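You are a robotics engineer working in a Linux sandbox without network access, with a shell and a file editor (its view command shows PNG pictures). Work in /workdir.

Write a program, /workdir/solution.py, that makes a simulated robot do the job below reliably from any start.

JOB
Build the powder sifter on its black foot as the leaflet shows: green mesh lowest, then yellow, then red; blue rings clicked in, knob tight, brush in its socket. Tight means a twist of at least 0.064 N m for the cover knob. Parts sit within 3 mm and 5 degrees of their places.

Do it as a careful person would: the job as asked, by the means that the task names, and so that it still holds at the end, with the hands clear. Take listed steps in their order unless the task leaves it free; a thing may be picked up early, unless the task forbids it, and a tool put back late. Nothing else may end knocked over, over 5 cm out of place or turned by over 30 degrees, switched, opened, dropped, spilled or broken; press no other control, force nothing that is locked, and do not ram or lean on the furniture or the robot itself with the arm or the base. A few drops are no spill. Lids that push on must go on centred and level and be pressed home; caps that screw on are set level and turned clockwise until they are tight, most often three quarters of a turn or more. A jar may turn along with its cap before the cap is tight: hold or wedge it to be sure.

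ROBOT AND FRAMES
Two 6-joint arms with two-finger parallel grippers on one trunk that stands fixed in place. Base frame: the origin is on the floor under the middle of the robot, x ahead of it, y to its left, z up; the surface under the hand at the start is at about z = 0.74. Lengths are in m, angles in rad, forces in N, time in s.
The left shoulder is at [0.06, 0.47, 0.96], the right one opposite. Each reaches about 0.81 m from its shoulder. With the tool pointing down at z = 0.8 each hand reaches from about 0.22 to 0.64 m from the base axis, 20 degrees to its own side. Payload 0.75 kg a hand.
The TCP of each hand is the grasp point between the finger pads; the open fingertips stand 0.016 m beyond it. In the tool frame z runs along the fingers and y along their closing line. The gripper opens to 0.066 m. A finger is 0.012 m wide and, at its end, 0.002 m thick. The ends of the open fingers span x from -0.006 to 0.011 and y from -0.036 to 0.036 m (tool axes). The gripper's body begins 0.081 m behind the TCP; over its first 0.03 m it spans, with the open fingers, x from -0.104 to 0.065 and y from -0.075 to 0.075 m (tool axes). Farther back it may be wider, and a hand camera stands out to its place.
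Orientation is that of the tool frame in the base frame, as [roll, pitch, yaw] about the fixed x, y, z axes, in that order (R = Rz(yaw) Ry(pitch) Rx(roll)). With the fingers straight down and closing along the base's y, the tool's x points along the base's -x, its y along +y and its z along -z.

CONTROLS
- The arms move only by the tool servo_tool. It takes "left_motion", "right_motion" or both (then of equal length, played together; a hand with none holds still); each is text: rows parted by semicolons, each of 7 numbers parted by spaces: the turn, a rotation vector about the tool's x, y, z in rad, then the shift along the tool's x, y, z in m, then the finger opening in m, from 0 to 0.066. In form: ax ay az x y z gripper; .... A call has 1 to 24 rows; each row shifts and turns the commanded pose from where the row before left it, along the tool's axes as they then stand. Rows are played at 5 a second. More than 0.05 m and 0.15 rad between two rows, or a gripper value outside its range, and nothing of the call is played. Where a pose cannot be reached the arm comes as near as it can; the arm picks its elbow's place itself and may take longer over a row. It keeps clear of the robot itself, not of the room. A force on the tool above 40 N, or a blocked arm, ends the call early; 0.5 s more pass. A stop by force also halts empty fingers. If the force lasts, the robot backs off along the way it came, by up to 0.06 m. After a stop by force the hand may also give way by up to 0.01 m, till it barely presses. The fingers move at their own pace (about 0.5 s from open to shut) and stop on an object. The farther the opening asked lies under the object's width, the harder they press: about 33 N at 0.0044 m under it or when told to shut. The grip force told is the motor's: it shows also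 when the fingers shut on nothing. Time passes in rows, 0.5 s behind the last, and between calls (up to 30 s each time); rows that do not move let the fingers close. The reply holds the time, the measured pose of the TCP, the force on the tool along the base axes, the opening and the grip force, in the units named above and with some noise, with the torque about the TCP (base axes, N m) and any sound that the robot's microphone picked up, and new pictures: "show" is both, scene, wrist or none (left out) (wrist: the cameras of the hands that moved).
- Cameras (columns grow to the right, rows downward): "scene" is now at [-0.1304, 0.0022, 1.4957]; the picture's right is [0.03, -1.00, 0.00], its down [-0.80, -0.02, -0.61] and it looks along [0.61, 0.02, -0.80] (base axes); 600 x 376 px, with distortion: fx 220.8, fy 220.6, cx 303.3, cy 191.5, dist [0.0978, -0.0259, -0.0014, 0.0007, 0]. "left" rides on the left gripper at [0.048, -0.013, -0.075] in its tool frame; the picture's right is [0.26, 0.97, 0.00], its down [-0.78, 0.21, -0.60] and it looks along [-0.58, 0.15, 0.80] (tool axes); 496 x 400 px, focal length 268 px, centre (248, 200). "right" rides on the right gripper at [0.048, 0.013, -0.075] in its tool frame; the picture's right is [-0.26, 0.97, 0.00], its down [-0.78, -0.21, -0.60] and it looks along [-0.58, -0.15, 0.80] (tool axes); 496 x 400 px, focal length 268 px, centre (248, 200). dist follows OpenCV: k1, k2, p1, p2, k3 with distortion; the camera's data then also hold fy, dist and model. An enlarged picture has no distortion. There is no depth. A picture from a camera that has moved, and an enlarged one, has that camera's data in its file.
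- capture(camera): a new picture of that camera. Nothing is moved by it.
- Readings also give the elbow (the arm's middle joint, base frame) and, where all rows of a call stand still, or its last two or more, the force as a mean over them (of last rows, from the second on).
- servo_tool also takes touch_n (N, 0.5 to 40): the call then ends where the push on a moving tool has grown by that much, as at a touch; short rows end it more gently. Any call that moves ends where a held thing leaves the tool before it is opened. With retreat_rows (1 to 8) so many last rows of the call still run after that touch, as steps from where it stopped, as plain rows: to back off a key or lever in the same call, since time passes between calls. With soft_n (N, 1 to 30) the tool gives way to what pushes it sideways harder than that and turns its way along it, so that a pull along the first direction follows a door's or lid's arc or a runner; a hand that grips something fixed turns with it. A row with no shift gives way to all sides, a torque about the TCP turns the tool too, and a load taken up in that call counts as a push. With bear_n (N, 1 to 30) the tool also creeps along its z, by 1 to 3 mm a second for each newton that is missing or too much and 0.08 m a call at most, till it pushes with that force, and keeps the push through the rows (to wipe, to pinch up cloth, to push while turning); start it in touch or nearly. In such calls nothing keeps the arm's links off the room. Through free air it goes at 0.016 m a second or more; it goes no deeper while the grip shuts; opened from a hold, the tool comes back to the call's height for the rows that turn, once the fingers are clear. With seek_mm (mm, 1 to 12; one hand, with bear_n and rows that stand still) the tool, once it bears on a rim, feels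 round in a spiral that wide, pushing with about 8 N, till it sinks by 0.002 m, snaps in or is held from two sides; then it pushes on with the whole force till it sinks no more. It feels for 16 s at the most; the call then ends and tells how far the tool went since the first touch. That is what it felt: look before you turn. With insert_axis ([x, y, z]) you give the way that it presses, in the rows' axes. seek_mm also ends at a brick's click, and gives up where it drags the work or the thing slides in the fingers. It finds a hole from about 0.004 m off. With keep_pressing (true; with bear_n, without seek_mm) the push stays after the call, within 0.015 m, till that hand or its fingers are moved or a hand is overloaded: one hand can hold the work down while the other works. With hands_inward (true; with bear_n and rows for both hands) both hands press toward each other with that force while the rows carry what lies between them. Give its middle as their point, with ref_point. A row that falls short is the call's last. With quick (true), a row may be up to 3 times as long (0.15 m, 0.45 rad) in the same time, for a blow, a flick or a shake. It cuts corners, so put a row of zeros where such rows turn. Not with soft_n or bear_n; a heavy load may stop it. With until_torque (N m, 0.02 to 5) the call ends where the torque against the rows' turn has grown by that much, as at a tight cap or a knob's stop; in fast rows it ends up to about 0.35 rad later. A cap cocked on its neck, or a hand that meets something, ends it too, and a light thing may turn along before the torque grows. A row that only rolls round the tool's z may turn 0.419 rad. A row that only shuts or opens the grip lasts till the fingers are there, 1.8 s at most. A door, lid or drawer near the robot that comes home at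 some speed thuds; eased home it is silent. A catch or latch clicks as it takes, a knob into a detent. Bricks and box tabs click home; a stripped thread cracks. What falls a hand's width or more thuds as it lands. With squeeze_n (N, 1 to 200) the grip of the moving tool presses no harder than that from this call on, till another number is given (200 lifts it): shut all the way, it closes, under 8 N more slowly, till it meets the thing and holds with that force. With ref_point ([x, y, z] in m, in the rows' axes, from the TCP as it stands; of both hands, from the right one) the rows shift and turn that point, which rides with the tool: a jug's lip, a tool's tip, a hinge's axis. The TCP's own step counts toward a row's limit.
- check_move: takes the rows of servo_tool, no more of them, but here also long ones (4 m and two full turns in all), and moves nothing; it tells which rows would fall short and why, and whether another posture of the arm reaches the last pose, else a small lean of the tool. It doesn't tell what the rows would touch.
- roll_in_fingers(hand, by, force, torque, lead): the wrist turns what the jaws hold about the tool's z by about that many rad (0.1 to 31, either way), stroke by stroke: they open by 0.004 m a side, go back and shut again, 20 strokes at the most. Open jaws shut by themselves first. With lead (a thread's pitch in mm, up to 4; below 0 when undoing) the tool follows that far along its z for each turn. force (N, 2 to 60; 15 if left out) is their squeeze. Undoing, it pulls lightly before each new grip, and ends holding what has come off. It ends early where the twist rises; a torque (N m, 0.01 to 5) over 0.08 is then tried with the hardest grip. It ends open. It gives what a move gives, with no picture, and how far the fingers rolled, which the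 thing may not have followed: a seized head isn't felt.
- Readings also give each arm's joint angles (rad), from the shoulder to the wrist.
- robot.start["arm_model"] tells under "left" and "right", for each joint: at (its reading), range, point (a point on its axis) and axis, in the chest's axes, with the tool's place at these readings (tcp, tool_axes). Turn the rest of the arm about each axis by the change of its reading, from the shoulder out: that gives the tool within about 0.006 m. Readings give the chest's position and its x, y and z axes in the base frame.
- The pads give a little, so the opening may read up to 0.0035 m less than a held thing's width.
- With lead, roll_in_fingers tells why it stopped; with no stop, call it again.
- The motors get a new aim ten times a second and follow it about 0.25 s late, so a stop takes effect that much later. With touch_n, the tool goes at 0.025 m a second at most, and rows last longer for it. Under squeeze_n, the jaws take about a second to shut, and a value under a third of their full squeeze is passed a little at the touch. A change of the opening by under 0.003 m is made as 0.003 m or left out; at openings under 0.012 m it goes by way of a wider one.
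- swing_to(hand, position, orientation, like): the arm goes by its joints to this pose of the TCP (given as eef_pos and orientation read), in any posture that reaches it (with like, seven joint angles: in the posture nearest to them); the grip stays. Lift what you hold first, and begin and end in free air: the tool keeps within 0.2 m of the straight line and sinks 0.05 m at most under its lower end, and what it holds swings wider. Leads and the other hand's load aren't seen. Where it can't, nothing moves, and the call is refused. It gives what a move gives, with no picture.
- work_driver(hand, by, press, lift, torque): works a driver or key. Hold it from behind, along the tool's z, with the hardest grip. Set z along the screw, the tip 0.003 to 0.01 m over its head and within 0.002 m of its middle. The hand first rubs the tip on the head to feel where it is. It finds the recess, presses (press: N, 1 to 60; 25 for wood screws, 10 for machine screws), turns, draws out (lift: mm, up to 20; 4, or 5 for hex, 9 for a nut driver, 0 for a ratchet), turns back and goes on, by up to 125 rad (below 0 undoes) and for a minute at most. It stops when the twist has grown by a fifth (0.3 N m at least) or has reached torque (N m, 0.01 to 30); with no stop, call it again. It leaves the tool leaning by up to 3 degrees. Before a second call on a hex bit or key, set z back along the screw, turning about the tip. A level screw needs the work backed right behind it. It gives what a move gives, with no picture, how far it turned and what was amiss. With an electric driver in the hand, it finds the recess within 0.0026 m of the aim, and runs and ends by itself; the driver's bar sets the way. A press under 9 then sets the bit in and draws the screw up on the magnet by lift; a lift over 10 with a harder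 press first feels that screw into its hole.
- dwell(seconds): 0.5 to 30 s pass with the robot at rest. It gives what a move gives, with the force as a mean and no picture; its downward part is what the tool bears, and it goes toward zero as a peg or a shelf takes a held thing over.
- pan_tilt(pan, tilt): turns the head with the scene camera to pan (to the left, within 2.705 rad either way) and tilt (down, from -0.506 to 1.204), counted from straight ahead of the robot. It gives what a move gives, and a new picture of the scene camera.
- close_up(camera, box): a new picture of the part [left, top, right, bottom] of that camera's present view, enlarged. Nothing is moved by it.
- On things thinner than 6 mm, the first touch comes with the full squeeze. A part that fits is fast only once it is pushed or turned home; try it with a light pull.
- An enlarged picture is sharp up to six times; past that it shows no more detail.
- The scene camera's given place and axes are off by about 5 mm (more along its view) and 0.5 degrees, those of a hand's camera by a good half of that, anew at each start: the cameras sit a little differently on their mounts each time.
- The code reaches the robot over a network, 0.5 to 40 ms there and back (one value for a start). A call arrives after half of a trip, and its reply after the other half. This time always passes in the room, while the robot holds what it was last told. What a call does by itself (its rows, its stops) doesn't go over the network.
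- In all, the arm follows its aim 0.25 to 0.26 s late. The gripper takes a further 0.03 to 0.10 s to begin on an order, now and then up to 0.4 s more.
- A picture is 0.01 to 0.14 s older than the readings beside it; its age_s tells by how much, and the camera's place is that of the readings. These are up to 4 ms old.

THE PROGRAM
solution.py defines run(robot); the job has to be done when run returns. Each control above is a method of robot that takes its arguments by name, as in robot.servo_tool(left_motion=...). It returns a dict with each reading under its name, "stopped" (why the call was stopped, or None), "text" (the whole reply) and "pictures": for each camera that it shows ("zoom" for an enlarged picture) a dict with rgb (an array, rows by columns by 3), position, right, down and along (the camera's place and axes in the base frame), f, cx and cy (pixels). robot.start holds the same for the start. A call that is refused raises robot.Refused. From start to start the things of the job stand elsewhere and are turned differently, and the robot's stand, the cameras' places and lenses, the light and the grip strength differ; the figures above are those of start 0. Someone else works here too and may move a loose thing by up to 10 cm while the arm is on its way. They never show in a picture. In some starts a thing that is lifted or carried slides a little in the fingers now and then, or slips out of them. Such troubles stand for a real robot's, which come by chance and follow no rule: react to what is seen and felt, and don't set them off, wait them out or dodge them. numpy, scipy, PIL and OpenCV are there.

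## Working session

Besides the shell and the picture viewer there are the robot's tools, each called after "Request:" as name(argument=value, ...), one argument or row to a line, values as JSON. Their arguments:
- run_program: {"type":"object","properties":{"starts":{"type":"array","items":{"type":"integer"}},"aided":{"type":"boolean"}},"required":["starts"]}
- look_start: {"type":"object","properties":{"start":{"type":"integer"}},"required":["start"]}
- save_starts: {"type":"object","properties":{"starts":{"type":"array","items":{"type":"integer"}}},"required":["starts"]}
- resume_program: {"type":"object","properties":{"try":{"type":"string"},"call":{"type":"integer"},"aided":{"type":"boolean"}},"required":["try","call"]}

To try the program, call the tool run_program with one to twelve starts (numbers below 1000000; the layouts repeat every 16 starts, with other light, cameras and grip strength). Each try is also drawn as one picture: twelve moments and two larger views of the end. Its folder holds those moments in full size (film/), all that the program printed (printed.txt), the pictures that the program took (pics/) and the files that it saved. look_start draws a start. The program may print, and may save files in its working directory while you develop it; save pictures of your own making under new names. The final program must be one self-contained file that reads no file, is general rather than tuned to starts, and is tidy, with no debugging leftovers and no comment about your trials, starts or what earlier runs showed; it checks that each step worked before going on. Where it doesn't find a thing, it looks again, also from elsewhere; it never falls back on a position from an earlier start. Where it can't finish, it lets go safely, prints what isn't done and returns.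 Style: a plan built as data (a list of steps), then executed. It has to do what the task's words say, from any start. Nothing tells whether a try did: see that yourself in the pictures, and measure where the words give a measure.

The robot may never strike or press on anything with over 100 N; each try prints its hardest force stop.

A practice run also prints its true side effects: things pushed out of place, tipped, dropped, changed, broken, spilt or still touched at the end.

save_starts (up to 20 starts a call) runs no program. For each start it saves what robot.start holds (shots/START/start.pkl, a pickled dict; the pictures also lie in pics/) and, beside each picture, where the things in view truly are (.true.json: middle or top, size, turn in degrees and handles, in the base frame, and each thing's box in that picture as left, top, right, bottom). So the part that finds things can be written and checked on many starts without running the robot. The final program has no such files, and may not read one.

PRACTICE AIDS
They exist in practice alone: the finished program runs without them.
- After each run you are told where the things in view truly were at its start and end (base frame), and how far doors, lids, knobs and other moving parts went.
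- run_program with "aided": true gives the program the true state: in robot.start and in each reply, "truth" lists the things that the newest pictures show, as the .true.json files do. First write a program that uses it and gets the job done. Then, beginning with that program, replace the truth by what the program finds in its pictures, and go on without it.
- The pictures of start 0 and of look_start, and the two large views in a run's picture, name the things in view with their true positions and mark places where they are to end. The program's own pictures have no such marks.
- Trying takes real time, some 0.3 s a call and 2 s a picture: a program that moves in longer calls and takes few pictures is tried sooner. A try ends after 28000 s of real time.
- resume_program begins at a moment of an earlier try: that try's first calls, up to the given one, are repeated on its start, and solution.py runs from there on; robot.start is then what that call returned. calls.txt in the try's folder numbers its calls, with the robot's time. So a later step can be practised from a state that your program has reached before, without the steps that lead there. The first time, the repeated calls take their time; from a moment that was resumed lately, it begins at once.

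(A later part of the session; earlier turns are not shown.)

View /tmp/m601.png

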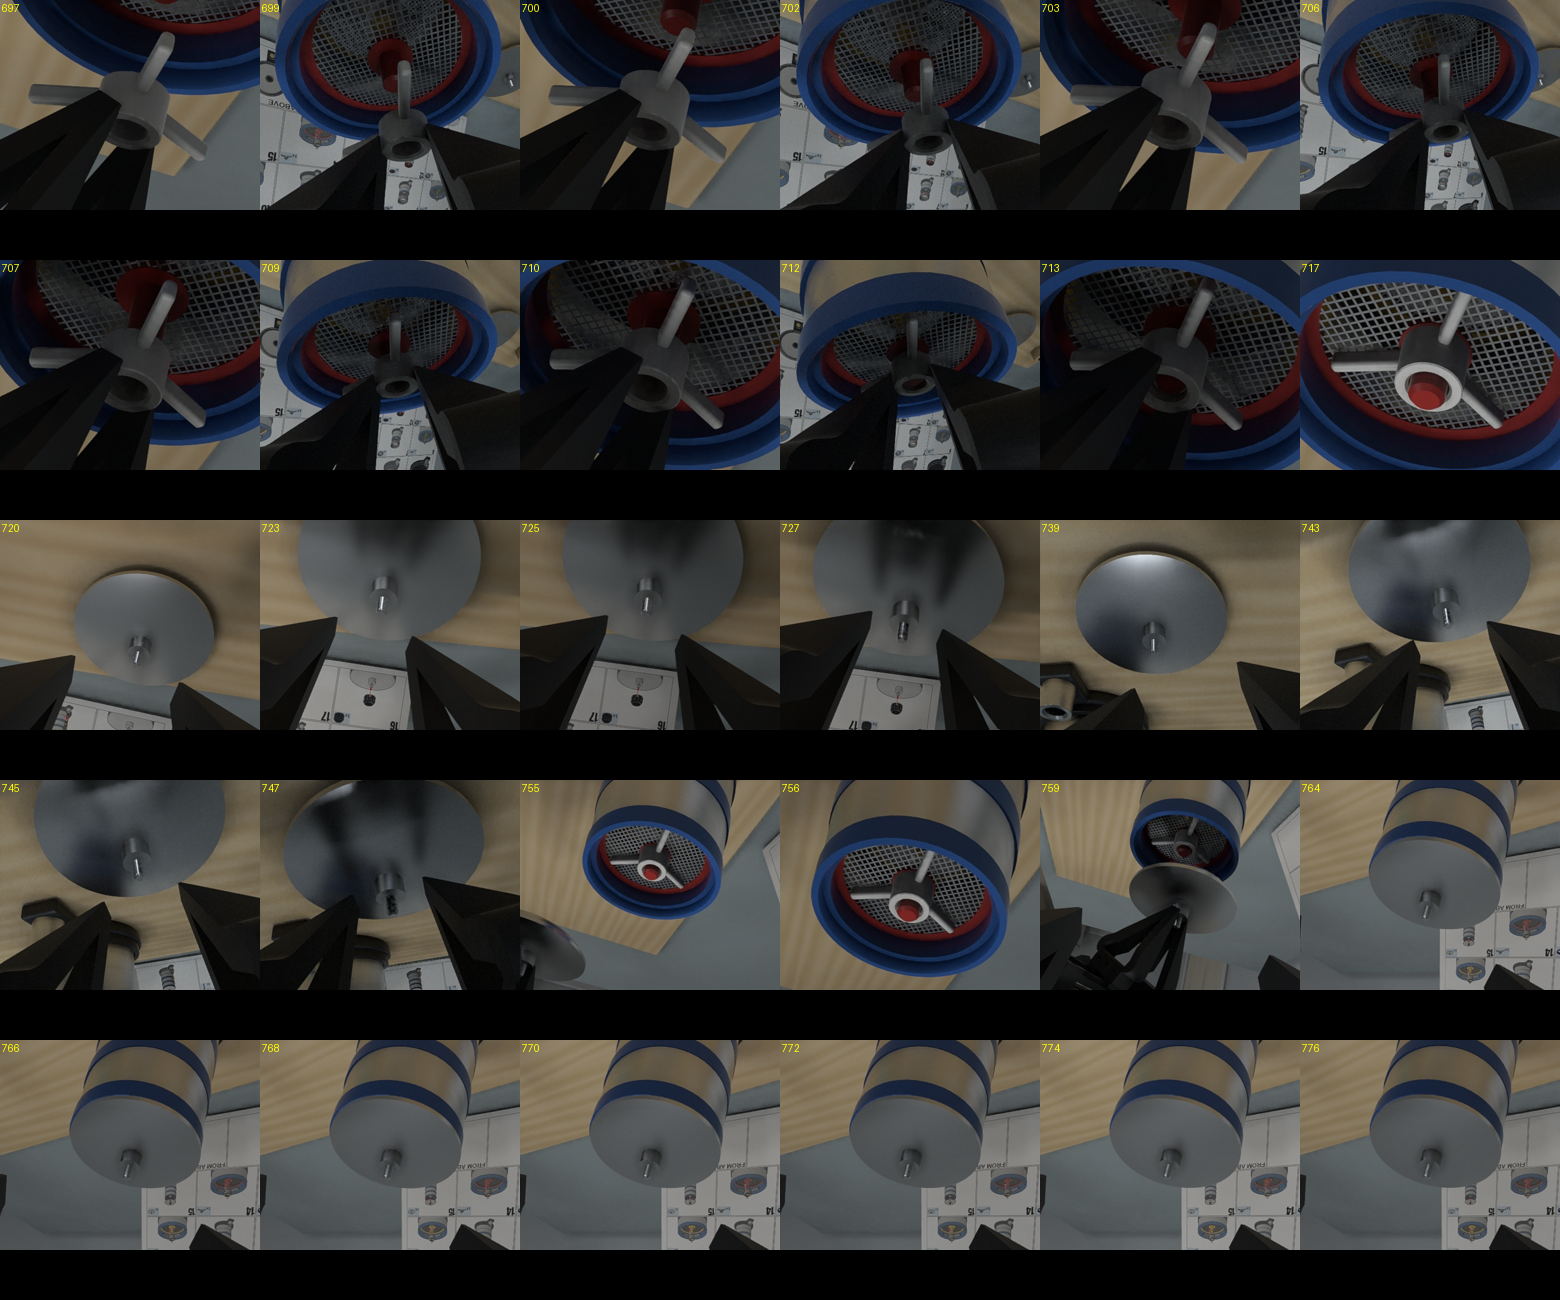

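```bash
cd /workdir/dev; cat src/b_parts.py src/c_vision.py
```

```text
# ------------------------------------------------------------------- parts

class Shape:
    """The drawing of a round part, in mm above its underside.

    tubes (inner radius, outer radius, low, high) are its bulk, rims (radius, height) the circles
    that show as edges, and walls (radius, low, high) the cylinders whose sides show.  pinch tells
    how it is taken: the radius of the pinched wall (0 for a pin or hub), the height of the
    fingertips and the thickness between them.  spokes (radius, height) bound what else stands out.
    """

    def __init__(self, name, tubes, rims=(), walls=(), middle=None, pinch=(0, 0, 0), spokes=(), lines=()):
        self.name = name
        self.tubes = np.reshape(tubes, (-1, 4)) * MM
        self.rims = np.reshape(rims, (-1, 2)) * MM
        self.walls = np.reshape(walls, (-1, 3)) * MM
        self.lines = np.reshape(lines, (-1, 2, 3)) * MM
        self.bulk = np.vstack([self.tubes[:, [1, 3]], np.reshape(spokes, (-1, 2)) * MM])
        self.radius, self.height = self.tubes[:, [1, 3]].max(0, initial=0)
        self.middle = self.height if middle is None else middle * MM
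        self.pinch_radius, self.pinch_height, self.thickness = np.array(pinch) * MM
        self.opening = self.thickness + 22 * MM
        self.small = bool(self.radius < 30 * MM)
        self.slender = bool(self.height > 4 * self.radius)
        self.hulls = []

    def in_fingers(self, tool, opening):
        """This shape with the fingers of a tool at that pose in its frame, which hide some of it."""
        both = copy.copy(self)
        for side in (-1, 1):
            corners = np.vstack([finger_edges(opening, side, back) for back in (0, 40, 72)])
            both.hulls = both.hulls + [ConvexHull(tool.out(corners)).equations - [0, 0, 0, 0.8 * MM]]
        return both


FOOT = Shape('foot', [(0, 61.5, 0, 12), (51, 58, 12, 21)],
             [(58, 22.3), (52.7, 22.7), (50.8, 20.4), (62, 11.7), (61.3, 0), (58.1, 14.4)], [(62, 1, 11)])
SOCKET = Shape('socket', [(7.5, 12.6, 0, 26)],
               [(12.25, 26.5), (9.4, 26.6), (7.4, 24.4), (12.6, 0), (12.65, 26)], [(12.6, 1, 25)])
PAN = Shape('pan', [(48, 50, 2, 36), (0, 48, 0, 3)], [(50, 36), (47.95, 36), (50, 2)], [(50, 3, 35)],
            pinch=(49, 24, 2))
FRAME = Shape('frame', [(47.5, 50, 25, 37), (43, 50, 7, 25), (43, 46.5, 0, 7)],
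              [(50, 37), (47.75, 37), (43, 25), (47, 25), (43, 0), (50, 7)], [(50, 8, 36)], pinch=(46.5, 19.5, 7))
MESH = Shape('mesh', [(38.2, 46.5, 0, 4), (0, 12, 0, 4), (0, 5.9, 4, 22)],
             [(46.5, 4), (38.2, 4), (12, 4), (4.3, 22), (5.9, 20.5), (46.5, 0.8)], [(5.9, 5, 20)],
             middle=4, pinch=(0, 11.5, 11.8))
RING = Shape('ring', [(47.5, 51.5, 11.6, 19.3), (43, 51.5, 7.3, 11.6), (43, 46.5, 0, 7.3)],
             [(51.5, 19.3), (48, 19.3), (43, 11.55), (46.9, 11.6), (43, 0), (51.5, 7.3)], [(51.5, 8, 19)],
             pinch=(47.2, 9.5, 8.5))
SWEEPER = Shape('sweeper', [(6.6, 11, 0, 14)], [(11, 13.6), (7.6, 14), (6.6, 12.9), (10.9, -0.2)], [(11, 5, 13)],
                pinch=(0, 9, 22), spokes=[(37, 5)])
COVER = Shape('cover', [(0, 51, 6, 10), (0, 20, 10, 12), (43, 46.5, 0, 6), (0, 8, 10, 23), (0, 3, 23, 34)],
              [(51, 10), (51, 6), (8, 13), (8, 23), (2, 34)], [(8, 14, 22), (2.9, 24, 33)],
              middle=10, pinch=(0, 18, 16))
KNOB = Shape('knob', [(0, 12.4, 0, 14), (0, 10, 14, 18)], [(10.05, 18), (12.6, 13.9), (12.65, 0)], [(12.6, 1, 13)],
             pinch=(0, 8, 25))
BRUSH = Shape('brush', [(0, 6.5, 1, 70), (0, 7.5, 70, 88), (0, 8, 88, 119)],
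              [(7.5, 70.3), (7.5, 88), (8.5, 119), (5, 0)], [(6.6, 26, 68), (7.6, 72, 86)],
              middle=70, pinch=(0, 50, 13), spokes=[(14, 25), (12, 119)])

SOCKET_ON_FOOT = np.array([-86, 0, 17]) * MM
NOTHING = Shape('nothing', [])
HERE = Pose(np.zeros(3))
TIP = np.array([3.7, 0, 16]) * MM       # between the fingertips, in the tool's frame
HEEL = np.array([8.5, 0, 16]) * MM      # their lowest edge when the tool leans


def finger_edges(opening, side, back):
    """Points on the four long edges of a finger, that many mm behind its tip, in the tool's frame."""
    across = np.array([(-1.1, -0.1), (8.5, -0.1), (8.6, 2.05), (-1.1, 2.0)])
    slopes = np.array([(-0.357, 0.097), (0.207, 0.097), (0.207, 0.422), (-0.357, 0.3)])
    x, y = (across + back * slopes).T
    return np.column_stack([x, side * (y + opening / MM / 2), np.full(4, 16.0 - back)]) * MM


def fingertips(opening):
    """The edges by which the fingertips show to their own camera."""
    lines = []
    for side in (-1, 1):
        tip, near, far = (finger_edges(opening, side, back) for back in (0, 20, 30))
        lines += [(tip[0], far[0]), (tip[0], tip[1]), (tip[2], near[2])]
    return Shape('fingertips', [], middle=16, lines=np.array(lines) / MM)


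def hand_points(opening):
    """Points that span the hand with its cameras, in the tool's frame."""
    points = [finger_edges(opening, side, back) for side in (-1, 1) for back in (0, 10, 22, 36, 52, 70)]
    for box in ([(-35, 35), (-75, 75), (-111, -81)], [(35, 65), (-28, 28), (-105, -68)],
                [(-104, -50), (-25, 25), (-150, -84)], [(-40, 40), (-40, 40), (-220, -130)]):
        ticks = [np.linspace(low, high, int((high - low) / 30) + 2) for low, high in box]
        points.append(np.stack(np.meshgrid(*ticks), -1).reshape(-1, 3) * MM)
    return np.vstack(points)


class Grasp:
    """A tool's pose in the frame of a part.  A wall is pinched on that side of the tool's heading."""

    def __init__(self, shape, azimuth, lean, side):
        self.azimuth, self.lean, self.side = azimuth, lean, side
        R = tool_axes(azimuth, lean)
        ahead, aside = 2 * MM * np.tan(lean), 0.0
        if shape.pinch_radius:
            ahead = 0.35 * (shape.height - shape.pinch_height + 3 * MM) * np.tan(lean + 12 * DEG)
            aside = side * np.sqrt(shape.pinch_radius ** 2 - ahead ** 2)
        self.tool = Pose(ahead * heading(azimuth) + aside * R[:, 1] + shape.pinch_height * UP - R @ TIP, R)

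# ------------------------------------------------------------------ vision

class View:
    """A picture with its camera, whose x runs right, y down and z along the line of sight."""

    def __init__(self, picture):
        self.rgb = picture['rgb']
        self.size = np.array(self.rgb.shape[1::-1])
        axes = np.column_stack([picture[k] for k in ('right', 'down', 'along')])
        self.pose = Pose(picture['position'], Rotation.from_matrix(axes).as_matrix())
        self.f = np.array([picture['f'], picture.get('fy', picture['f'])])
        self.centre = np.array([picture['cx'], picture['cy']]) - 0.5
        self.dist = np.array(picture.get('dist', np.zeros(5)), float)
        self.blinds = []

    @cached_property
    def tones(self):
        """The picture in square-root brightness, which evens out the grain."""
        return cv2.GaussianBlur(np.sqrt(self.rgb.astype(np.float32) / 255), (0, 0), 0.7)

    @cached_property
    def grain(self):
        return np.percentile(np.linalg.norm(self.tones[::3, 2:] - self.tones[::3, :-2], axis=-1), 40) / 2

    def within(self, frame):
        """The same view, with its places told in another frame."""
        view, change = copy.copy(self), frame.inverse()
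        view.pose, view.blinds = change * self.pose, [(shape, change * pose) for shape, pose in self.blinds]
        return view

    def project(self, points):
        local = self.pose.into(points)
        xy = local[..., :2] / np.maximum(local[..., 2:], 1e-3)
        if self.dist.any():
            k1, k2, p1, p2, k3 = self.dist
            x, y = xy[..., 0], xy[..., 1]
            r2 = np.minimum(x * x + y * y, 2.6)
            gain = 1 + r2 * (k1 + r2 * (k2 + r2 * k3))
            xy = np.stack([x * gain + 2 * p1 * x * y + p2 * (r2 + 2 * x * x),
                           y * gain + p1 * (r2 + 2 * y * y) + 2 * p2 * x * y], -1)
        return xy * self.f + self.centre

    def on_level(self, pixel, z):
        """The point at height z that shows at the pixel; for pictures with no distortion."""
        ray = self.pose.R @ np.append((np.asarray(pixel) - self.centre) / self.f, 1.0)
        return self.pose.p + ray * (z - self.pose.p[2]) / ray[2]

    def scale(self, point):
        """Pixels for each metre at the point."""
        return self.f[0] / max(self.pose.into(point)[2], 0.03)

    def holds(self, pixels, margin=2):
        return np.all((pixels >= margin) & (pixels <= self.size - 1 - margin), axis=-1)


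def sample(image, pixels):
    """Values of the image at any array of fractional pixels."""
    flat = pixels.reshape(-1, 2).astype(np.float32)
    padded = np.concatenate([flat, np.zeros((-len(flat) % 1024, 2), np.float32)]).reshape(-1, 1024, 2)
    values = cv2.remap(image, padded, None, cv2.INTER_LINEAR, borderMode=cv2.BORDER_REPLICATE)
    return values.reshape((-1,) + image.shape[2:])[:len(flat)].reshape(pixels.shape[:-1] + image.shape[2:])


def hidden_by(shape, pose, points, eye):
    """Which of the points the shape hides from the eye."""
    start, eye = pose.into(points), pose.into(eye)
    ray = unit(eye - start)
    rise = np.where(abs(ray[:, 2]) < 1e-6, 1e-6, ray[:, 2])
    a = (ray[:, :2] ** 2).sum(1) + 1e-12
    b = (ray[:, :2] * start[:, :2]).sum(1)
    c = (start[:, :2] ** 2).sum(1)
    hidden = np.zeros(len(points), bool)
    for inner, outer, low, high in shape.tubes + np.array([0.25, -0.25, 0.15, -0.15]) * MM:
        ends = np.sort([(low - start[:, 2]) / rise, (high - start[:, 2]) / rise], axis=0)
        first, last = np.maximum(ends[0], 0.6 * MM), ends[1]
        nearest, at_first, at_last = (a * t * t + 2 * b * t + c
                                      for t in (np.clip(-b / a, first, np.maximum(first, last)), first, last))
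        hidden |= (last > first) & (nearest < outer ** 2) & (np.maximum(at_first, at_last) > inner ** 2)
    for faces in shape.hulls:
        at_start, at_eye = start @ faces[:, :3].T + faces[:, 3], faces[:, :3] @ eye + faces[:, 3]
        crossing = at_start / (at_start - at_eye + 1e-12)
        hidden |= (np.where(at_start > at_eye, crossing, 0).max(1, initial=0)
                   < np.where(at_start > at_eye, 1, crossing).min(1, initial=1))
    return hidden


def outline(shape, pose, view, hiders=(), anywhere=False):
    """Points on the edges that the view shows of the shape: their places and directions."""
    spacing = max(5.0 / view.scale(pose.p), 0.35 * MM)
    points, ways = [], []
    for r, z in shape.rims:
        angle = np.linspace(0, 2 * np.pi, int(np.clip(2 * np.pi * r / spacing, 16, 130)), endpoint=False)
        cos, sin = np.cos(angle), np.sin(angle)
        points.append(np.column_stack([r * cos, r * sin, z + 0 * cos]))
        ways.append(np.column_stack([-sin, cos, 0 * cos]))
    eye = pose.into(view.pose.p)
    for r, low, high in shape.walls:
        if norm(eye[:2]) > 1.1 * r:
            z = np.linspace(low, high, int(np.clip((high - low) / spacing, 2, 24)) + 2)[1:-1]
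            for side in (-1, 1):
                points.append(r * heading(azimuth_of(eye) + side * np.arccos(r / norm(eye[:2]))) + z[:, None] * UP)
                ways.append(np.tile(UP, (len(z), 1)))
    for start, end in shape.lines:
        points.append(np.linspace(start, end, int(np.clip(norm(end - start) / spacing, 4, 30)) + 2)[1:-1])
        ways.append(np.tile(unit(end - start), (len(points[-1]), 1)))
    points, ways = pose.out(np.vstack(points)), np.vstack(ways) @ pose.R.T
    pixels = view.project(points)
    seen = (view.holds(pixels, 3) | anywhere) & (view.pose.into(points)[:, 2] > 0.015)
    for body, place in [(shape, pose), *hiders, *(() if anywhere else view.blinds)]:
        seen &= ~hidden_by(body, place, points, view.pose.p)
    return points[seen], ways[seen]


class EdgeSearch:
    """The edges found across a shape's outline, and how a change of pose would shift that outline.

    A change is five numbers: a shift, and turns about the base's x and y through the shape's middle.
    """
    KEPT = 6

    def __init__(self, shape, pose, view, hiders, spread):
        points, ways = outline(shape, pose, view, hiders)
        if len(points) < 15:
            raise Setback('the %s is out of sight' % shape.name)
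        pixels = view.project(points)
        along = unit(view.project(points + 1e-5 * ways) - pixels)
        across = np.column_stack([along[:, 1], -along[:, 0]])
        pull = np.column_stack([((view.project(points + 1e-5 * e) - pixels) * across).sum(1) / 1e-5 for e in np.eye(3)])
        self.middle = pose.raised(shape.middle).p
        self.slopes = np.hstack([pull, np.cross(points - self.middle, pull)[:, :2]])
        self.reach = np.ceil(np.clip(2.2 * np.percentile(np.linalg.norm(self.slopes * spread, axis=1), 75), 4, 70))
        self.found, self.strength = self.scan(view, pixels, along, across)

    def scan(self, view, pixels, along, across):
        """For each point, how many pixels across from it the cleanest edges lie, and how strong they are."""
        steps = np.arange(-self.reach - 1, self.reach + 1.1, 0.5)
        lines = pixels[:, None] + steps[:, None] * across[:, None]
        strips = np.stack([sample(view.tones, lines + t * along[:, None]) for t in (-2.4, -0.8, 0.8, 2.4)])
        rises = strips[:, :, 2:] - strips[:, :, :-2]
        mean = rises.mean(0)
        power = np.linalg.norm(mean, axis=-1)
        clutter = np.linalg.norm(rises - mean, axis=-1).mean(0)
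        peak = (power[:, 1:-1] > power[:, :-2]) & (power[:, 1:-1] >= power[:, 2:]) & view.holds(lines[:, 2:-2])
        floor = max(min(2.0 * np.percentile(power, 40), 5.0 * view.grain), 0.003)
        clean = np.maximum(power - 0.7 * clutter - 0.4 * floor, 0)[:, 1:-1]
        strength = np.where(peak, clean / (clean + 1.5 * floor), 0)
        best = np.argsort(-strength, axis=1)[:, :self.KEPT]
        before, at, after = (np.take_along_axis(power, best + k, 1) for k in range(3))
        between = np.clip((before - after) / np.minimum(before - 2 * at + after, -1e-9), -1, 1)
        return steps[best + 2] + 0.25 * between, np.take_along_axis(strength, best, 1)

    def agreement(self, changes, blur):
        """For each change and point, the support by the best edge and the pixels that are missing to it."""
        gaps = self.found - (changes @ self.slopes.T)[..., None]
        support = self.strength * np.exp(-0.5 * (gaps / blur) ** 2)
        best = support.argmax(-1)[..., None]
        return np.take_along_axis(support, best, -1)[..., 0], np.take_along_axis(gaps, best, -1)[..., 0]

    def screen(self, changes, blur):
        """The summed support of very many changes, by table."""
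        steps = np.arange(-self.reach - 2, self.reach + 2)
        table = (self.strength[..., None] * np.exp(-0.5 * ((self.found[..., None] - steps) / blur) ** 2)).max(1)
        every = slice(None, None, max(1, len(table) // 220))
        index = np.clip(np.rint(changes @ self.slopes[every].T - steps[0]), 0, len(steps) - 1).astype(int)
        return table[every][np.arange(index.shape[1]), index].sum(1)

    def settle(self, changes, blurs, wanted, spread):
        """Draws each change to the edges near it, and weakly to the wanted change."""
        for blur in blurs:
            weights, gaps = self.agreement(changes, blur)
            weights = weights / (2.0 * blur) ** 2
            normal = (weights[:, None, :] * self.slopes.T) @ self.slopes + np.diag(spread ** -2.0)
            pulls = (weights * gaps) @ self.slopes + (wanted - changes) / spread ** 2
            changes = changes + np.linalg.solve(normal, pulls[..., None])[..., 0]
        return changes


def likely_places(shape, guess, view, reach, count, hiders=()):
    """Poses shifted across the line of sight, by up to reach, at which the outline best meets edges."""
    points, ways = outline(shape, guess, view, hiders, anywhere=True)
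    middle = guess.raised(shape.middle).p
    shrink = min(1.0, 1 / (view.scale(middle) * max(0.6 * MM, shape.radius / 45)))
    small = cv2.resize(view.tones, None, fx=shrink, fy=shrink, interpolation=cv2.INTER_AREA)
    small = cv2.GaussianBlur(small, (0, 0), 0.7)
    gx, gy = cv2.Sobel(small, cv2.CV_32F, 1, 0, ksize=1), cv2.Sobel(small, cv2.CV_32F, 0, 1, ksize=1)
    xx, xy, yy = (gx * gx).sum(-1), (gx * gy).sum(-1), (gy * gy).sum(-1)
    norming = xx + yy + 9 * max(np.median(xx + yy), 1e-5)
    span = int(np.ceil(reach * view.scale(middle) * shrink))
    pixels = (view.project(points) + 0.5) * shrink - 0.5
    along = unit(view.project(points + 1e-5 * ways) - view.project(points))
    pad = span + 1
    first, second = (np.pad(cv2.GaussianBlur(field / norming, (0, 0), 0.8), 2 * pad) for field in (yy - xx, -2 * xy))
    votes = np.zeros((2 * span + 1,) * 2, np.float32)
    for (u, v), (a, b) in zip(np.rint(pixels).astype(int), along):
        if -pad < u < small.shape[1] + pad - 1 and -pad < v < small.shape[0] + pad - 1:
            window = np.s_[v + 2 * pad - span:v + 2 * pad + span + 1, u + 2 * pad - span:u + 2 * pad + span + 1]
            votes += (a * a - b * b) * first[window] + 2 * a * b * second[window]
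    tops = np.argwhere(votes == cv2.dilate(votes, np.ones((9, 9), np.uint8)))
    tops = tops[np.argsort(-votes[tuple(tops.T)])[:count]]
    sight = unit(middle - view.pose.p)
    places = []
    for v, u in (tops - span) / shrink:
        shift = view.pose.R @ np.array([u, v, 0]) / view.scale(middle)
        places.append(guess.shifted(shift - sight * (shift @ sight)))
    return places


class Fit:
    """A fitted pose, the share of its outline that edges bear out, and the number of points on that outline."""

    def __init__(self, pose, score, count):
        self.pose, self.score, self.count = pose, score, count


def fit(shape, guess, view, shift, tilt, hiders=()):
    """Finds the shape in the view near the guess, which may be off by about that shift and tilt."""
    spread = np.concatenate([np.broadcast_to(shift, 3), np.broadcast_to(tilt, 2)]).astype(float)
    random = np.random.default_rng(0)
    first = guess.raised(shape.middle).p
    pose, tolerance = guess, spread
    for round_number in range(4):
        search = EdgeSearch(shape, pose, view, hiders, tolerance)
        wanted = np.concatenate([first - search.middle, swing_between(pose.axis, guess.axis)[:2]])
        changes, coarse = np.zeros((1, 5)), 1.0
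        if round_number < 2:
            coarse = max(search.reach / 14, 1.2)
            changes = random.normal(size=(9000, 5)) * tolerance * random.uniform(0.4, 1.15, (9000, 1))
            changes = changes[np.argsort(-search.screen(changes, coarse))[:48]]
            changes[-1] = 0
        changes = search.settle(changes, np.geomspace(coarse * 1.2, 0.6, 10), wanted, spread)
        support = search.agreement(changes, 0.8)[0]
        best = np.argmax(support.sum(1) - 0.6 * (((changes - wanted) / spread) ** 2).sum(1))
        pose = pose.turned(np.append(changes[best, 3:], 0), search.middle).shifted(changes[best, :3])
        tolerance = np.minimum(spread, np.array([2 * MM] * 3 + [2 * DEG] * 2)) * (1.0 if round_number == 0 else 0.15)
    record_fit(shape, guess, view, shift, tilt, hiders, Fit(pose, float(support[best].mean()), support.shape[1]))  #DBG
    return Fit(pose, float(support[best].mean()), support.shape[1])


def fits_from(guesses, shape, view, shift, tilt, hiders):
    """The fits from those of the guesses that the view shows."""
    fits = []
    for guess in guesses:
        try:
            fits.append(fit(shape, guess, view, shift, tilt, hiders))
        except Setback:
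            continue
    return fits


def find(shape, guess, view, reach, tilt, hiders=()):
    """As fit, for a guess that may be far off."""
    sight = abs(unit(guess.raised(shape.middle).p - view.pose.p))
    shift = min(0.25 * shape.radius, 4 * MM) + sight * min(0.4 * reach, 5 * MM)
    fits = fits_from(likely_places(shape, guess, view, reach, 3), shape, view, shift, tilt, hiders)
    if not fits:
        raise Setback('the %s is out of sight' % shape.name)
    return max(fits, key=lambda found: found.score * np.sqrt(found.count))
```

```bash
cd /workdir/dev; cat src/a_head.py; cat src/d_arm.py | sed -n 95,290p; cat ../runs/025_start601/pics/764_zoom.json; cat mockall.sh; ls
```

```text
"""Builds the powder sifter on its foot, part by part, as the leaflet shows.

Every part is a solid of revolution, so its pose is found by fitting its rims
to the edges in a picture.  One hand carries a part while the camera of the
other watches it against the stack.  Lengths are in m and angles in rad, but
for the part drawings, which are in mm.
"""
import copy
from collections import Counter
from functools import cached_property
from itertools import cycle, product

import cv2
import numpy as np
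from scipy.spatial import ConvexHull
from scipy.spatial.distance import cdist
from scipy.spatial.transform import Rotation

MM = 0.001
DEG = np.pi / 180
UP = np.array([0.0, 0.0, 1.0])
BOARD = 0.752           # height of the board that the parts lie on
TABLE = 0.740
LEAFLET = (0.16, 0.32)  # how far behind the foot's middle the leaflet stands, and how far to the sides at most
WIDE = 0.066            # widest opening of the fingers
ATTEMPTS = 8            # at each step
OTHER = {'left': 'right', 'right': 'left'}


class Setback(Exception):
    """A move or a check did not turn out as it should."""


class Refusal(Setback):
    """The robot refused a call, and has not moved."""


class Lost(Setback):
    """A part is not where it was thought to be."""


# ---------------------------------------------------------------- geometry

def norm(v):
    return float(np.linalg.norm(v))


def unit(v):
    v = np.asarray(v, float)
    return v / (np.linalg.norm(v, axis=-1, keepdims=True) + 1e-12)


def turn(rotvec):
    return Rotation.from_rotvec(np.asarray(rotvec, float)).as_matrix()


def rotvec(matrix):
    return Rotation.from_matrix(matrix).as_rotvec()


def swing_between(a, b):
    """The shortest turn that takes the direction a to b, as a rotation vector."""
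    c = np.cross(a, b)
    return unit(c) * np.arctan2(norm(c), np.dot(a, b))


def heading(azimuth):
    return np.array([np.cos(azimuth), np.sin(azimuth), 0.0])


def azimuth_of(v):
    return float(np.arctan2(v[1], v[0]))


def wrap(angle):
    return (angle + np.pi) % (2 * np.pi) - np.pi


def about(axis, angle):
    c, s = np.cos(angle), np.sin(angle)
    i, j = (axis + 1) % 3, (axis + 2) % 3
    m = np.eye(3)
    m[i, i], m[i, j], m[j, i], m[j, j] = c, -s, s, c
    return m


def tool_axes(azimuth, lean):
    """Axes of a tool that closes level and leans from straight down towards the azimuth."""
    return about(2, azimuth) @ about(1, -lean) @ np.diag([-1.0, 1.0, -1.0])


class Pose:
    """A place p and axes R.  For a part, p is the middle of its underside and z its axis."""

    def __init__(self, p, R=None):
        self.p = np.array(p, float)
        self.R = np.eye(3) if R is None else np.array(R, float)

    @classmethod
    def standing(cls, p, axis):
        return cls(p, turn(swing_between(UP, unit(axis))))

    @property
    def axis(self):
        return self.R[:, 2]

    @property
    def tilt(self):
        return float(np.arccos(np.clip(self.R[2, 2], -1, 1)))

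    def __mul__(self, other):
        return Pose(self.out(other.p), self.R @ other.R)

    def inverse(self):
        return Pose(-self.p @ self.R, self.R.T)

    def out(self, points):
        return np.asarray(points) @ self.R.T + self.p

    def into(self, points):
        return (np.asarray(points) - self.p) @ self.R

    def shifted(self, by):
        return Pose(self.p + by, self.R)

    def raised(self, by):
        return self.shifted(self.axis * by)

    def turned(self, by, centre):
        m = turn(by)
        return Pose(centre + m @ (self.p - centre), m @ self.R)

    def towards(self, other, share):
        return Pose(self.p + share * (other.p - self.p),
                    self.R @ turn(share * rotvec(self.R.T @ other.R)))

        tool = self.model.forward(q).axis @ heading(self.model.sense * q[0])
        shoulder, elbow = 0.0075 * upper + 0.005 * fore + 0.002 * tool, 0.012 * fore + 0.004 * tool
        return np.array([0, shoulder, elbow, 0, 0.008 * tool, 0])

    def swing(self, aim, near=None, halvings=2):
        """Goes by the joints to the aim, through free air; by halves if the whole way is refused."""
        q = self.model.joints(aim, near)
        if q is None:
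            raise Setback('out of reach')
        try:
            stopped = self.rig.call('swing_to', hand=self.side, position=aim.p.tolist(),
                                    orientation=Rotation.from_matrix(aim.R).as_euler('xyz').tolist(),
                                    like=np.insert(q, 2, 0).tolist())
        except Refusal:
            if not halvings:
                raise
            for stop in ((self.joints + q) / 2, q):
                self.swing(self.model.forward(stop), stop, halvings - 1)
            return
        self.aim = self.pose if stopped else aim
        record_arm(self, 'swing')  #DBG
        if stopped:
            raise Setback('the %s arm was stopped on its way' % self.side)

    def rows(self, aims, opening=None):
        """The rows that take the aim through these aims."""
        self.opening = self.opening if opening is None else opening
        steps = [start.inverse() * end for start, end in zip([self.aim] + aims, aims)]
        self.aim = aims[-1]
        return '; '.join(' '.join('%.6f' % v for v in (*rotvec(step.R), *step.p, self.opening)) for step in steps)

    def follow(self, aims, opening=None, **options):
        """Plays one row for each aim, or more where that would be too long; tells whether it ended early."""
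        aims = [aim for start, end in zip([self.aim] + aims, aims) for aim in self.line(start, end, 0.048, 0.146)]
        return any(self.rig.move({self: aims[at:at + 24]}, opening, **options) for at in range(0, len(aims), 24))

    def pressing(self, aim, force):
        """The aim at which fingertips that just touch at the given one press straight down with the force."""
        q = self.solve(aim)
        levers = np.array([self.model.forward(q + 1e-4 * e).out(TIP)[2] - aim.out(TIP)[2] for e in np.eye(6)]) / 1e-4
        return self.model.forward(q - force * levers / self.STIFFNESS)

    def line(self, start, end, step=0.04, angle=0.13):
        count = max(norm(end.p - start.p) / step, norm(rotvec(start.R.T @ end.R)) / angle, 1)
        return [start.towards(end, share) for share in np.linspace(0, 1, int(np.ceil(count - 1e-6)) + 1)[1:]]

    def glide(self, *aims, step=0.04, opening=None, **options):
        """Goes in straight lines through the aims."""
        path = []
        for start, end in zip((self.aim,) + aims, aims):
            path += self.line(start, end, step)
        if self.follow(path, opening, **options):
            raise Setback('the %s arm was stopped on its way' % self.side)

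    def come_down_to(self, aim, up=UP, opening=None):
        """Ends at the aim with every joint having last turned as it does in a descent.

        Friction and play then always lie on the same side, so that small changes of the aim
        are followed exactly, and so is a further descent.
        """
        now, q = self.solve(self.aim), self.solve(aim)
        rise = self.solve(aim.shifted(0.01 * up)) - q
        self.backwards = np.where(abs(rise) > 0.001, np.sign(rise), self.backwards)
        back = q + self.backwards * self.SLACK
        back[1] = q[1] - self.SLACK[1]
        while (self.model.forward(back).p - aim.p) @ up < 0.02 and back[1] > q[1] - 0.12:
            back[1] -= 0.005
        lifted = self.model.forward(np.where(np.arange(6) == 1, max(back[1], now[1] - 0.03), now))
        high = self.model.forward(back)
        path = self.line(self.aim, lifted, 0.03) + self.line(lifted, high, 0.02) + [high]
        path += [self.model.forward(back + share * (q - back)) for share in self.EASING]
        if self.follow(path, opening):
            raise Setback('the %s arm was stopped on its way' % self.side)

    def rise(self, by):
        """Goes straight up after a descent: the aim first takes up the friction of each joint."""
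        q = self.solve(self.aim)
        senses = np.clip((self.solve(self.aim.shifted(0.01 * unit(by))) - q) / 0.002, -1, 1)
        taut = self.model.forward(q + senses * self.FRICTION)
        self.glide(taut, taut.shifted(by), step=0.012)

    def back_off(self):
        """Lifts the hand straight up or, where that fails, by the shoulder alone."""
        try:
            self.solve(self.aim.shifted(0.05 * UP))
            self.rise(0.04 * UP)
        except Setback:
            q = self.joints - self.sag(self.joints) + [0, -0.1, 0.02, 0, 0, 0]
            self.swing(self.model.forward(q), q)

    def grip(self, opening, rows=3, **options):
        return self.follow([self.aim] * rows, opening, **options)


class Rig:
    """The robot: its newest readings, its arms and its cameras."""

    def __init__(self, robot):
        self.robot = robot
        self.reading = dict(robot.start)
        self.arms = {side: Arm(self, side) for side in OTHER}
        self.cameras = dict(robot.start['pictures'])
        self.tilts = cycle([0.9, 0.88, 0.92])   # of the head, so that no look is the same as the last
        self.snaps = 0      # how many have been heard

    def call(self, control, **arguments):
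        """Uses a control and returns why it was stopped, if it was."""
        try:
            reply = getattr(self.robot, control)(**arguments)
        except self.robot.Refused as refusal:
            raise Refusal('%s was refused: %s' % (control, refusal))
        self.reading.update(reply)
        self.cameras.update(reply['pictures'])
        self.snaps += 'snap' in reply['text']
        return reply['stopped']

    def move(self, paths, opening=None, **options):
        """Plays the aims of one or both arms together; returns why that ended early, if it did."""
        before = {arm: (arm.aim, arm.opening) for arm in paths}
        try:
            stopped = self.call('servo_tool', **options,
                                **{arm.side + '_motion': arm.rows(aims, opening) for arm, aims in paths.items()})
        except Setback:
            for arm in paths:
                arm.aim, arm.opening = before[arm]
            raise
        for arm in paths:
            record_arm(arm, 'servo')  #DBG
            if stopped:
                arm.aim = arm.pose
        return stopped

    def move_together(self, aims, shares):
        """Takes both arms to their aims, with a row for each of those shares of the way."""
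        self.move({arm: [arm.aim.towards(aim, share) for share in shares] for arm, aim in aims.items()})

    def placed(self, camera, view, anchor):
        """Gives a hand camera's view its measured mount, the anchor's correction and the fingers as blinds."""
        arm = self.arms.get(camera)
        if arm:
            tool = anchor * arm.pose
            view.pose = tool * arm.mount
            view.blinds = [(NOTHING.in_fingers(HERE, arm.width), tool)]
        return view

    def look(self, camera, points=None, anchor=HERE):
        """A new picture, enlarged to just hold the points if there are any."""
        whole = self.placed(camera, View(self.cameras[camera]), anchor)
        zoom = 1.0
        if points is not None:
            pixels = np.clip(whole.project(np.asarray(points)), 0, whole.size)
            zoom = min(1 / max((np.ptp(pixels, axis=0) / whole.size).max(), 1e-3), 6.0)
        if zoom < 1.15:
            self.call('capture', camera=camera)
        else:
            half = whole.size / zoom / 2
            middle = np.clip((pixels.min(0) + pixels.max(0)) / 2, half, whole.size - half)
            self.call('close_up', camera=camera, box=np.concatenate([middle - half, middle + half]).round(1).tolist())
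        view = self.placed(camera, View(self.cameras[camera if zoom < 1.15 else 'zoom']), anchor)
        record_view(self, camera, view)  #DBG
        return view

    def panorama(self):
        """The whole work area, put together from enlarged pictures of the scene camera."""
        self.call('pan_tilt', pan=0.0, tilt=next(self.tilts))
        picture = dict(self.cameras['scene'], rgb=np.zeros((720, 2200, 3), np.uint8), f=1150, fy=1150, cx=1100, cy=330,
                       dist=np.zeros(5))
        whole = View(picture)
        for left in range(0, 2200, 550):
            for top in (0, 360):
                corners = [whole.on_level((left + u, top + v), TABLE) for u in (-6, 556) for v in (-6, 366)]
                tile = self.look('scene', corners)
                scale = whole.f / tile.f
                warp = np.column_stack([np.diag(scale), whole.centre - scale * tile.centre - (left, top)])
                whole.rgb[top:top + 360, left:left + 550] = cv2.warpAffine(
                    tile.rgb, warp, (550, 360), flags=cv2.INTER_CUBIC, borderMode=cv2.BORDER_REPLICATE)
        record_view(self, 'scene', whole)  #DBG
        return whole

    def measure_mount(self, arm):
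        """Corrects the place of a hand's camera by where it sees its own fingertips."""
        view = self.look(arm.side, around(arm.pose, 0.045, -0.012, 0.022))
        view.blinds = []
        found = fit(fingertips(arm.width), arm.pose, view, 2.5 * MM, 0.2 * DEG)
        log('mount', arm.side, arm.pose.into(found.pose.p) * 1e3, found.score)  #DBG
        if found.score > 0.45:
            arm.mount = found.pose.inverse() * view.pose


def around(pose, radius, low=0.0, high=0.0):
    """Points that enclose a cylinder about the pose's axis."""
    return pose.out([radius * heading(a) + z * UP for a in np.arange(12) * np.pi / 6 for z in (low, high)])
{"position": [0.3863, 0.069, 1.0702], "right": [0.5828, 0.7975, -0.1556], "down": [0.3384, -0.0642, 0.9388], "along": [0.7388, -0.5998, -0.3072], "f": 561.3, "cx": 193.3, "cy": 418.6, "age_s": 0.029}#!/bin/bash
# mockall.sh SEED RATE
(for s in 0 1 2 3 4 5 6 7; do python mock.py $s $1 $2; done) > /tmp/m1.txt 2>&1 & (for s in 8 9 10 11 12 13 14 15; do python mock.py $s $1 $2; done) > /tmp/m2.txt 2>&1; wait; cat /tmp/m1.txt /tmp/m2.txt | grep -v 'is built'
for s in $(seq 0 15); do echo $s $(grep -e ' plan ' /tmp/mock/x_start$s/log.txt | awk '{printf "%s%s%s ", toupper(substr($4,1,1)), $6, ($NF=="True"?"":"*")}'); done
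build.py
dbg.py
fing.py
geo.py
k0.py
k1.py
lg.py
lib.py
mk.py
mock.py
mockall.sh
mont.py
prof.pkl
prof.py
prof2.py
refine.py
src
src_before_restructure
src_r17
src_r19
src_r20
src_r21
src_r22
src_r23
src_r24
state.py
t1.py
t10.py
t11.py
t12.py
t13.py
t14.py
t15.py
t16.py
t17.py
t18.py
t19.py
t2.py
t20.py
t21.py
t22.py
t23.py
t24.py
t25.py
t26.py
t27.py
t28.py
t29.py
t3.py
t30.py
t31.py
t32.py
t33.py
t34.py
t35.py
t36.py
t37.py
t38.py
t4.py
t40.py
t41.py
t42.py
t43.py
t5.py
t6.py
t7.py
t8.py
t9.py
truthy.py
unused.py
x1.py
x10.py
x2.py
x3.py
x4.py
x4_body.py
x5.py
x5_body.py
x6.py
x6f.py
x7.py
x7f.py
x8.py
x9.py
x9_body.py
x_base.py
x_tmp.py
```

```bash
cd /workdir/dev; cat lib.py; cat dbg.py | head -80; cat build.py; sed -n 1,60p t43.py
```

```text
import sys; sys.path.insert(0,'/workdir/dev')
import build as _b
exec(compile(_b.text('lib'),'lib_src','exec'))
def load(run):
    return pickle.load(open(f'/workdir/runs/{run}/rec.pkl','rb'))
def getview(run,rec,i):
    d=rec['views'][i]; v=View.__new__(View); v.rgb=cv2.imread(f'/workdir/runs/{run}/v%03d.png'%i)[...,::-1].copy(); v.size=np.array(v.rgb.shape[1::-1])
    v.pose=Pose(*d['pose']); v.f=d['f']; v.centre=d['centre']; v.dist=d['dist']; v.blinds=[(NOTHING.in_fingers(HERE,d['arms'][d['camera']][2]),Pose(*d['tool']))] if 'tool' in d else []; v.camera=d['camera']; v.id=i
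    return v
def draw(view,items,k=1,hiders=(),label=None,gamma=1.0):
    im=cv2.resize(view.rgb,None,fx=k,fy=k,interpolation=cv2.INTER_CUBIC)
    if gamma!=1: im=(255*(im/255.)**gamma).astype(np.uint8)
    for j,(shape,pose) in enumerate(items):
        for u in view.project(outline(shape,pose,view,hiders)[0]):
            x,y=int(round((u[0]+.5)*k-.5)),int(round((u[1]+.5)*k-.5))
            im[max(y,0):y+2,max(x,0):x+2]=[(255,0,255),(0,255,255),(255,255,0),(0,255,0)][j%4]
    if getattr(view,'camera','hand')!='scene': im=im[::-1,::-1].copy()
    if label: cv2.putText(im,label,(4,14),0,0.5,(0,255,0),1)
    return im
def sheet(ims,cols=4,name='m'):
    H=max(i.shape[0] for i in ims);W=max(i.shape[1] for i in ims)
    M=np.zeros((H*((len(ims)+cols-1)//cols),W*min(cols,len(ims)),3),np.uint8)
    for k,i in enumerate(ims): M[k//cols*H:k//cols*H+i.shape[0],k%cols*W:k%cols*W+i.shape[1]]=i
    cv2.imwrite(f'/workdir/pics/{name}.png',M[...,::-1])

import pickle, time
np.set_printoptions(precision=4, suppress=True, linewidth=220)
REC = dict(views=[], fits=[], arm=[], calls=[])
STATE = dict(n=0, t=0, on=False, truth={})
def log(*a):
    if STATE['on']:
        with open('log.txt', 'a') as f:
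            print('[%d %.0fs]' % (STATE['n'], STATE['t']), *a, file=f)
def pp(p): return (p.p.copy(), p.R.copy())
def record_view(rig, camera, view):
    if not STATE['on']: return
    view.id = len(REC['views'])
    cv2.imwrite('v%03d.png' % view.id, view.rgb[..., ::-1])
    REC['views'].append(dict(camera=camera, call=STATE['n'], pose=pp(view.pose), f=view.f, centre=view.centre, dist=view.dist,
        arms={s: (pp(a.pose), a.joints, a.width) for s, a in rig.arms.items()}, truth=rig.reading.get('truth')))
    if view.blinds: REC['views'][-1]['tool'] = pp(view.blinds[0][1])
def record_fit(shape, guess, view, shift, tilt, hiders, r):
    if not STATE['on']: return
    REC['fits'].append(dict(shape=shape.name, guess=pp(guess), view=getattr(view, 'id', -1), shift=shift, tilt=tilt, hiders=[(s.name, pp(p)) for s, p in hiders], pose=pp(r.pose), score=r.score))
    log('   fit#%d v%d %s' % (len(REC['fits']) - 1, getattr(view, 'id', -1), shape.name), 'p', np.round(r.pose.p, 4), 'd', np.round((r.pose.p - guess.p) * 1e3, 1), 'ax', np.round(r.pose.axis[:2] / DEG, 1), 'sc %.2f n %d' % (r.score, r.count))
def record_arm(arm, kind):
    if not STATE['on']: return
    REC['arm'].append(dict(side=arm.side, kind=kind, call=STATE['n'], aim=pp(arm.aim), qa=arm.model.joints(arm.aim, arm.joints), q=arm.joints, pose=pp(arm.pose), force=arm.read('wrist_force'), torque=arm.read('ft_torque'), width=arm.width, stopped=arm.rig.reading['stopped']))
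class Spy:
    def __init__(s, robot):
        s._r = robot; s.start = robot.start; s.Refused = robot.Refused; STATE['on'] = True
    def __getattr__(s, name):
        def f(**k):
            STATE['n'] += 1
            try: r = getattr(s._r, name)(**k)
            except s.Refused as e:
                log('REFUSED', name, e); raise
            STATE['t'] = r.get('t', STATE['t'])
            extra = [l for l in r['text'].split('\n') if l and not l.startswith(('t:', 'left_', 'right_', 'chest', 'head pan', 'stops so far')) and 'joints allow' not in l]
            if extra and name not in ('capture', 'close_up'): log('   TEXT', name, extra)
            for o in r.get('truth') or []: pass
            REC['calls'].append((name, k, {a: b for a, b in r.items() if a not in ('pictures', 'text')}))
            return r
        return f
def dump():
    pickle.dump(REC, open('rec.pkl', 'wb'))
def spied(main):
    def run(robot):
        t = time.time()
        try: main(Spy(robot))
        except Exception:
            import traceback; log(traceback.format_exc()); print(traceback.format_exc()[-120:])
        finally:
            log('real time %.0f' % (time.time() - t)); dump()
    return run
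"""build.py final | dev [experiment.py] | lib"""
import sys,glob
def text(mode,extra=None):
    s=''.join(open(f).read() for f in sorted(glob.glob('/workdir/dev/src/*.py')))
    if mode=='final':
        return ''.join(l for l in s.splitlines(True) if '#DBG' not in l).rstrip()+'\n'
    s+=open('/workdir/dev/dbg.py').read()
    if extra: s+=open(extra).read()
    if mode=='dev': s+='\nrun = spied(run)\n'
    return s
if __name__=='__main__':
    open('/workdir/solution.py','w').write(text(*sys.argv[1:]))
from lib import *
import lib
ims=[]
for run,name,shape in (('020_start202','sifter cover',COVER),('023_start415','sifter cover',COVER),('021_start215','lump sweeper',SWEEPER),('023_start402','lump sweeper',SWEEPER)):
    rec=load(run); v=getview(run,rec,8)
    built=search(v,[(FOOT,None)],[]); foot=built[0]
    sight=foot.pose.p-v.pose.p; nearer=sight*(BOARD-foot.pose.p[2])/sight[2]
    foot.pose,v.pose=Pose(foot.pose.p+nearer),v.pose.shifted(nearer)
    opts=[]
    lib.log=lambda *a: opts.append(a) if a[0]=='   option' and a[1]==shape.name else None
    things=survey(v,[s.kind for s in PLAN],built)
    tr=[o for o in rec['views'][0]['truth'] if o['name']==name]
    o=max(tr,key=lambda o:min([norm(t.pose.p[:2]-o['centre'][:2]) for t in things if t.shape is shape]+[9]))
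    pan=[t for t in things if t.shape is PAN][0]; d=pan.pose.p[:2]-[x for x in rec['views'][0]['truth'] if x['name']=='sifter pan'][0]['centre'][:2]
    p=np.append(o['centre'][:2]+d,BOARD); print(run,o,p)
    for a in opts:
        if norm(a[3]-p[:2])<0.06: print('  ',*a[2:])
    f=fit(shape,Pose(p),[v],np.array([4,4,3])*MM,6*DEG); print('   from truth',f.pose.p,f.pose.axis[:2]/DEG,f.score,f.count)
    u=v.project(p).astype(int); im=draw(v,[],k=3); im2=draw(v,[(shape,f.pose)],k=3)
    s=np.s_[max(3*u[1]-230,0):3*u[1]+170,max(3*u[0]-250,0):3*u[0]+250]; ims+=[im[s],im2[s]]
sheet(ims,4)
```

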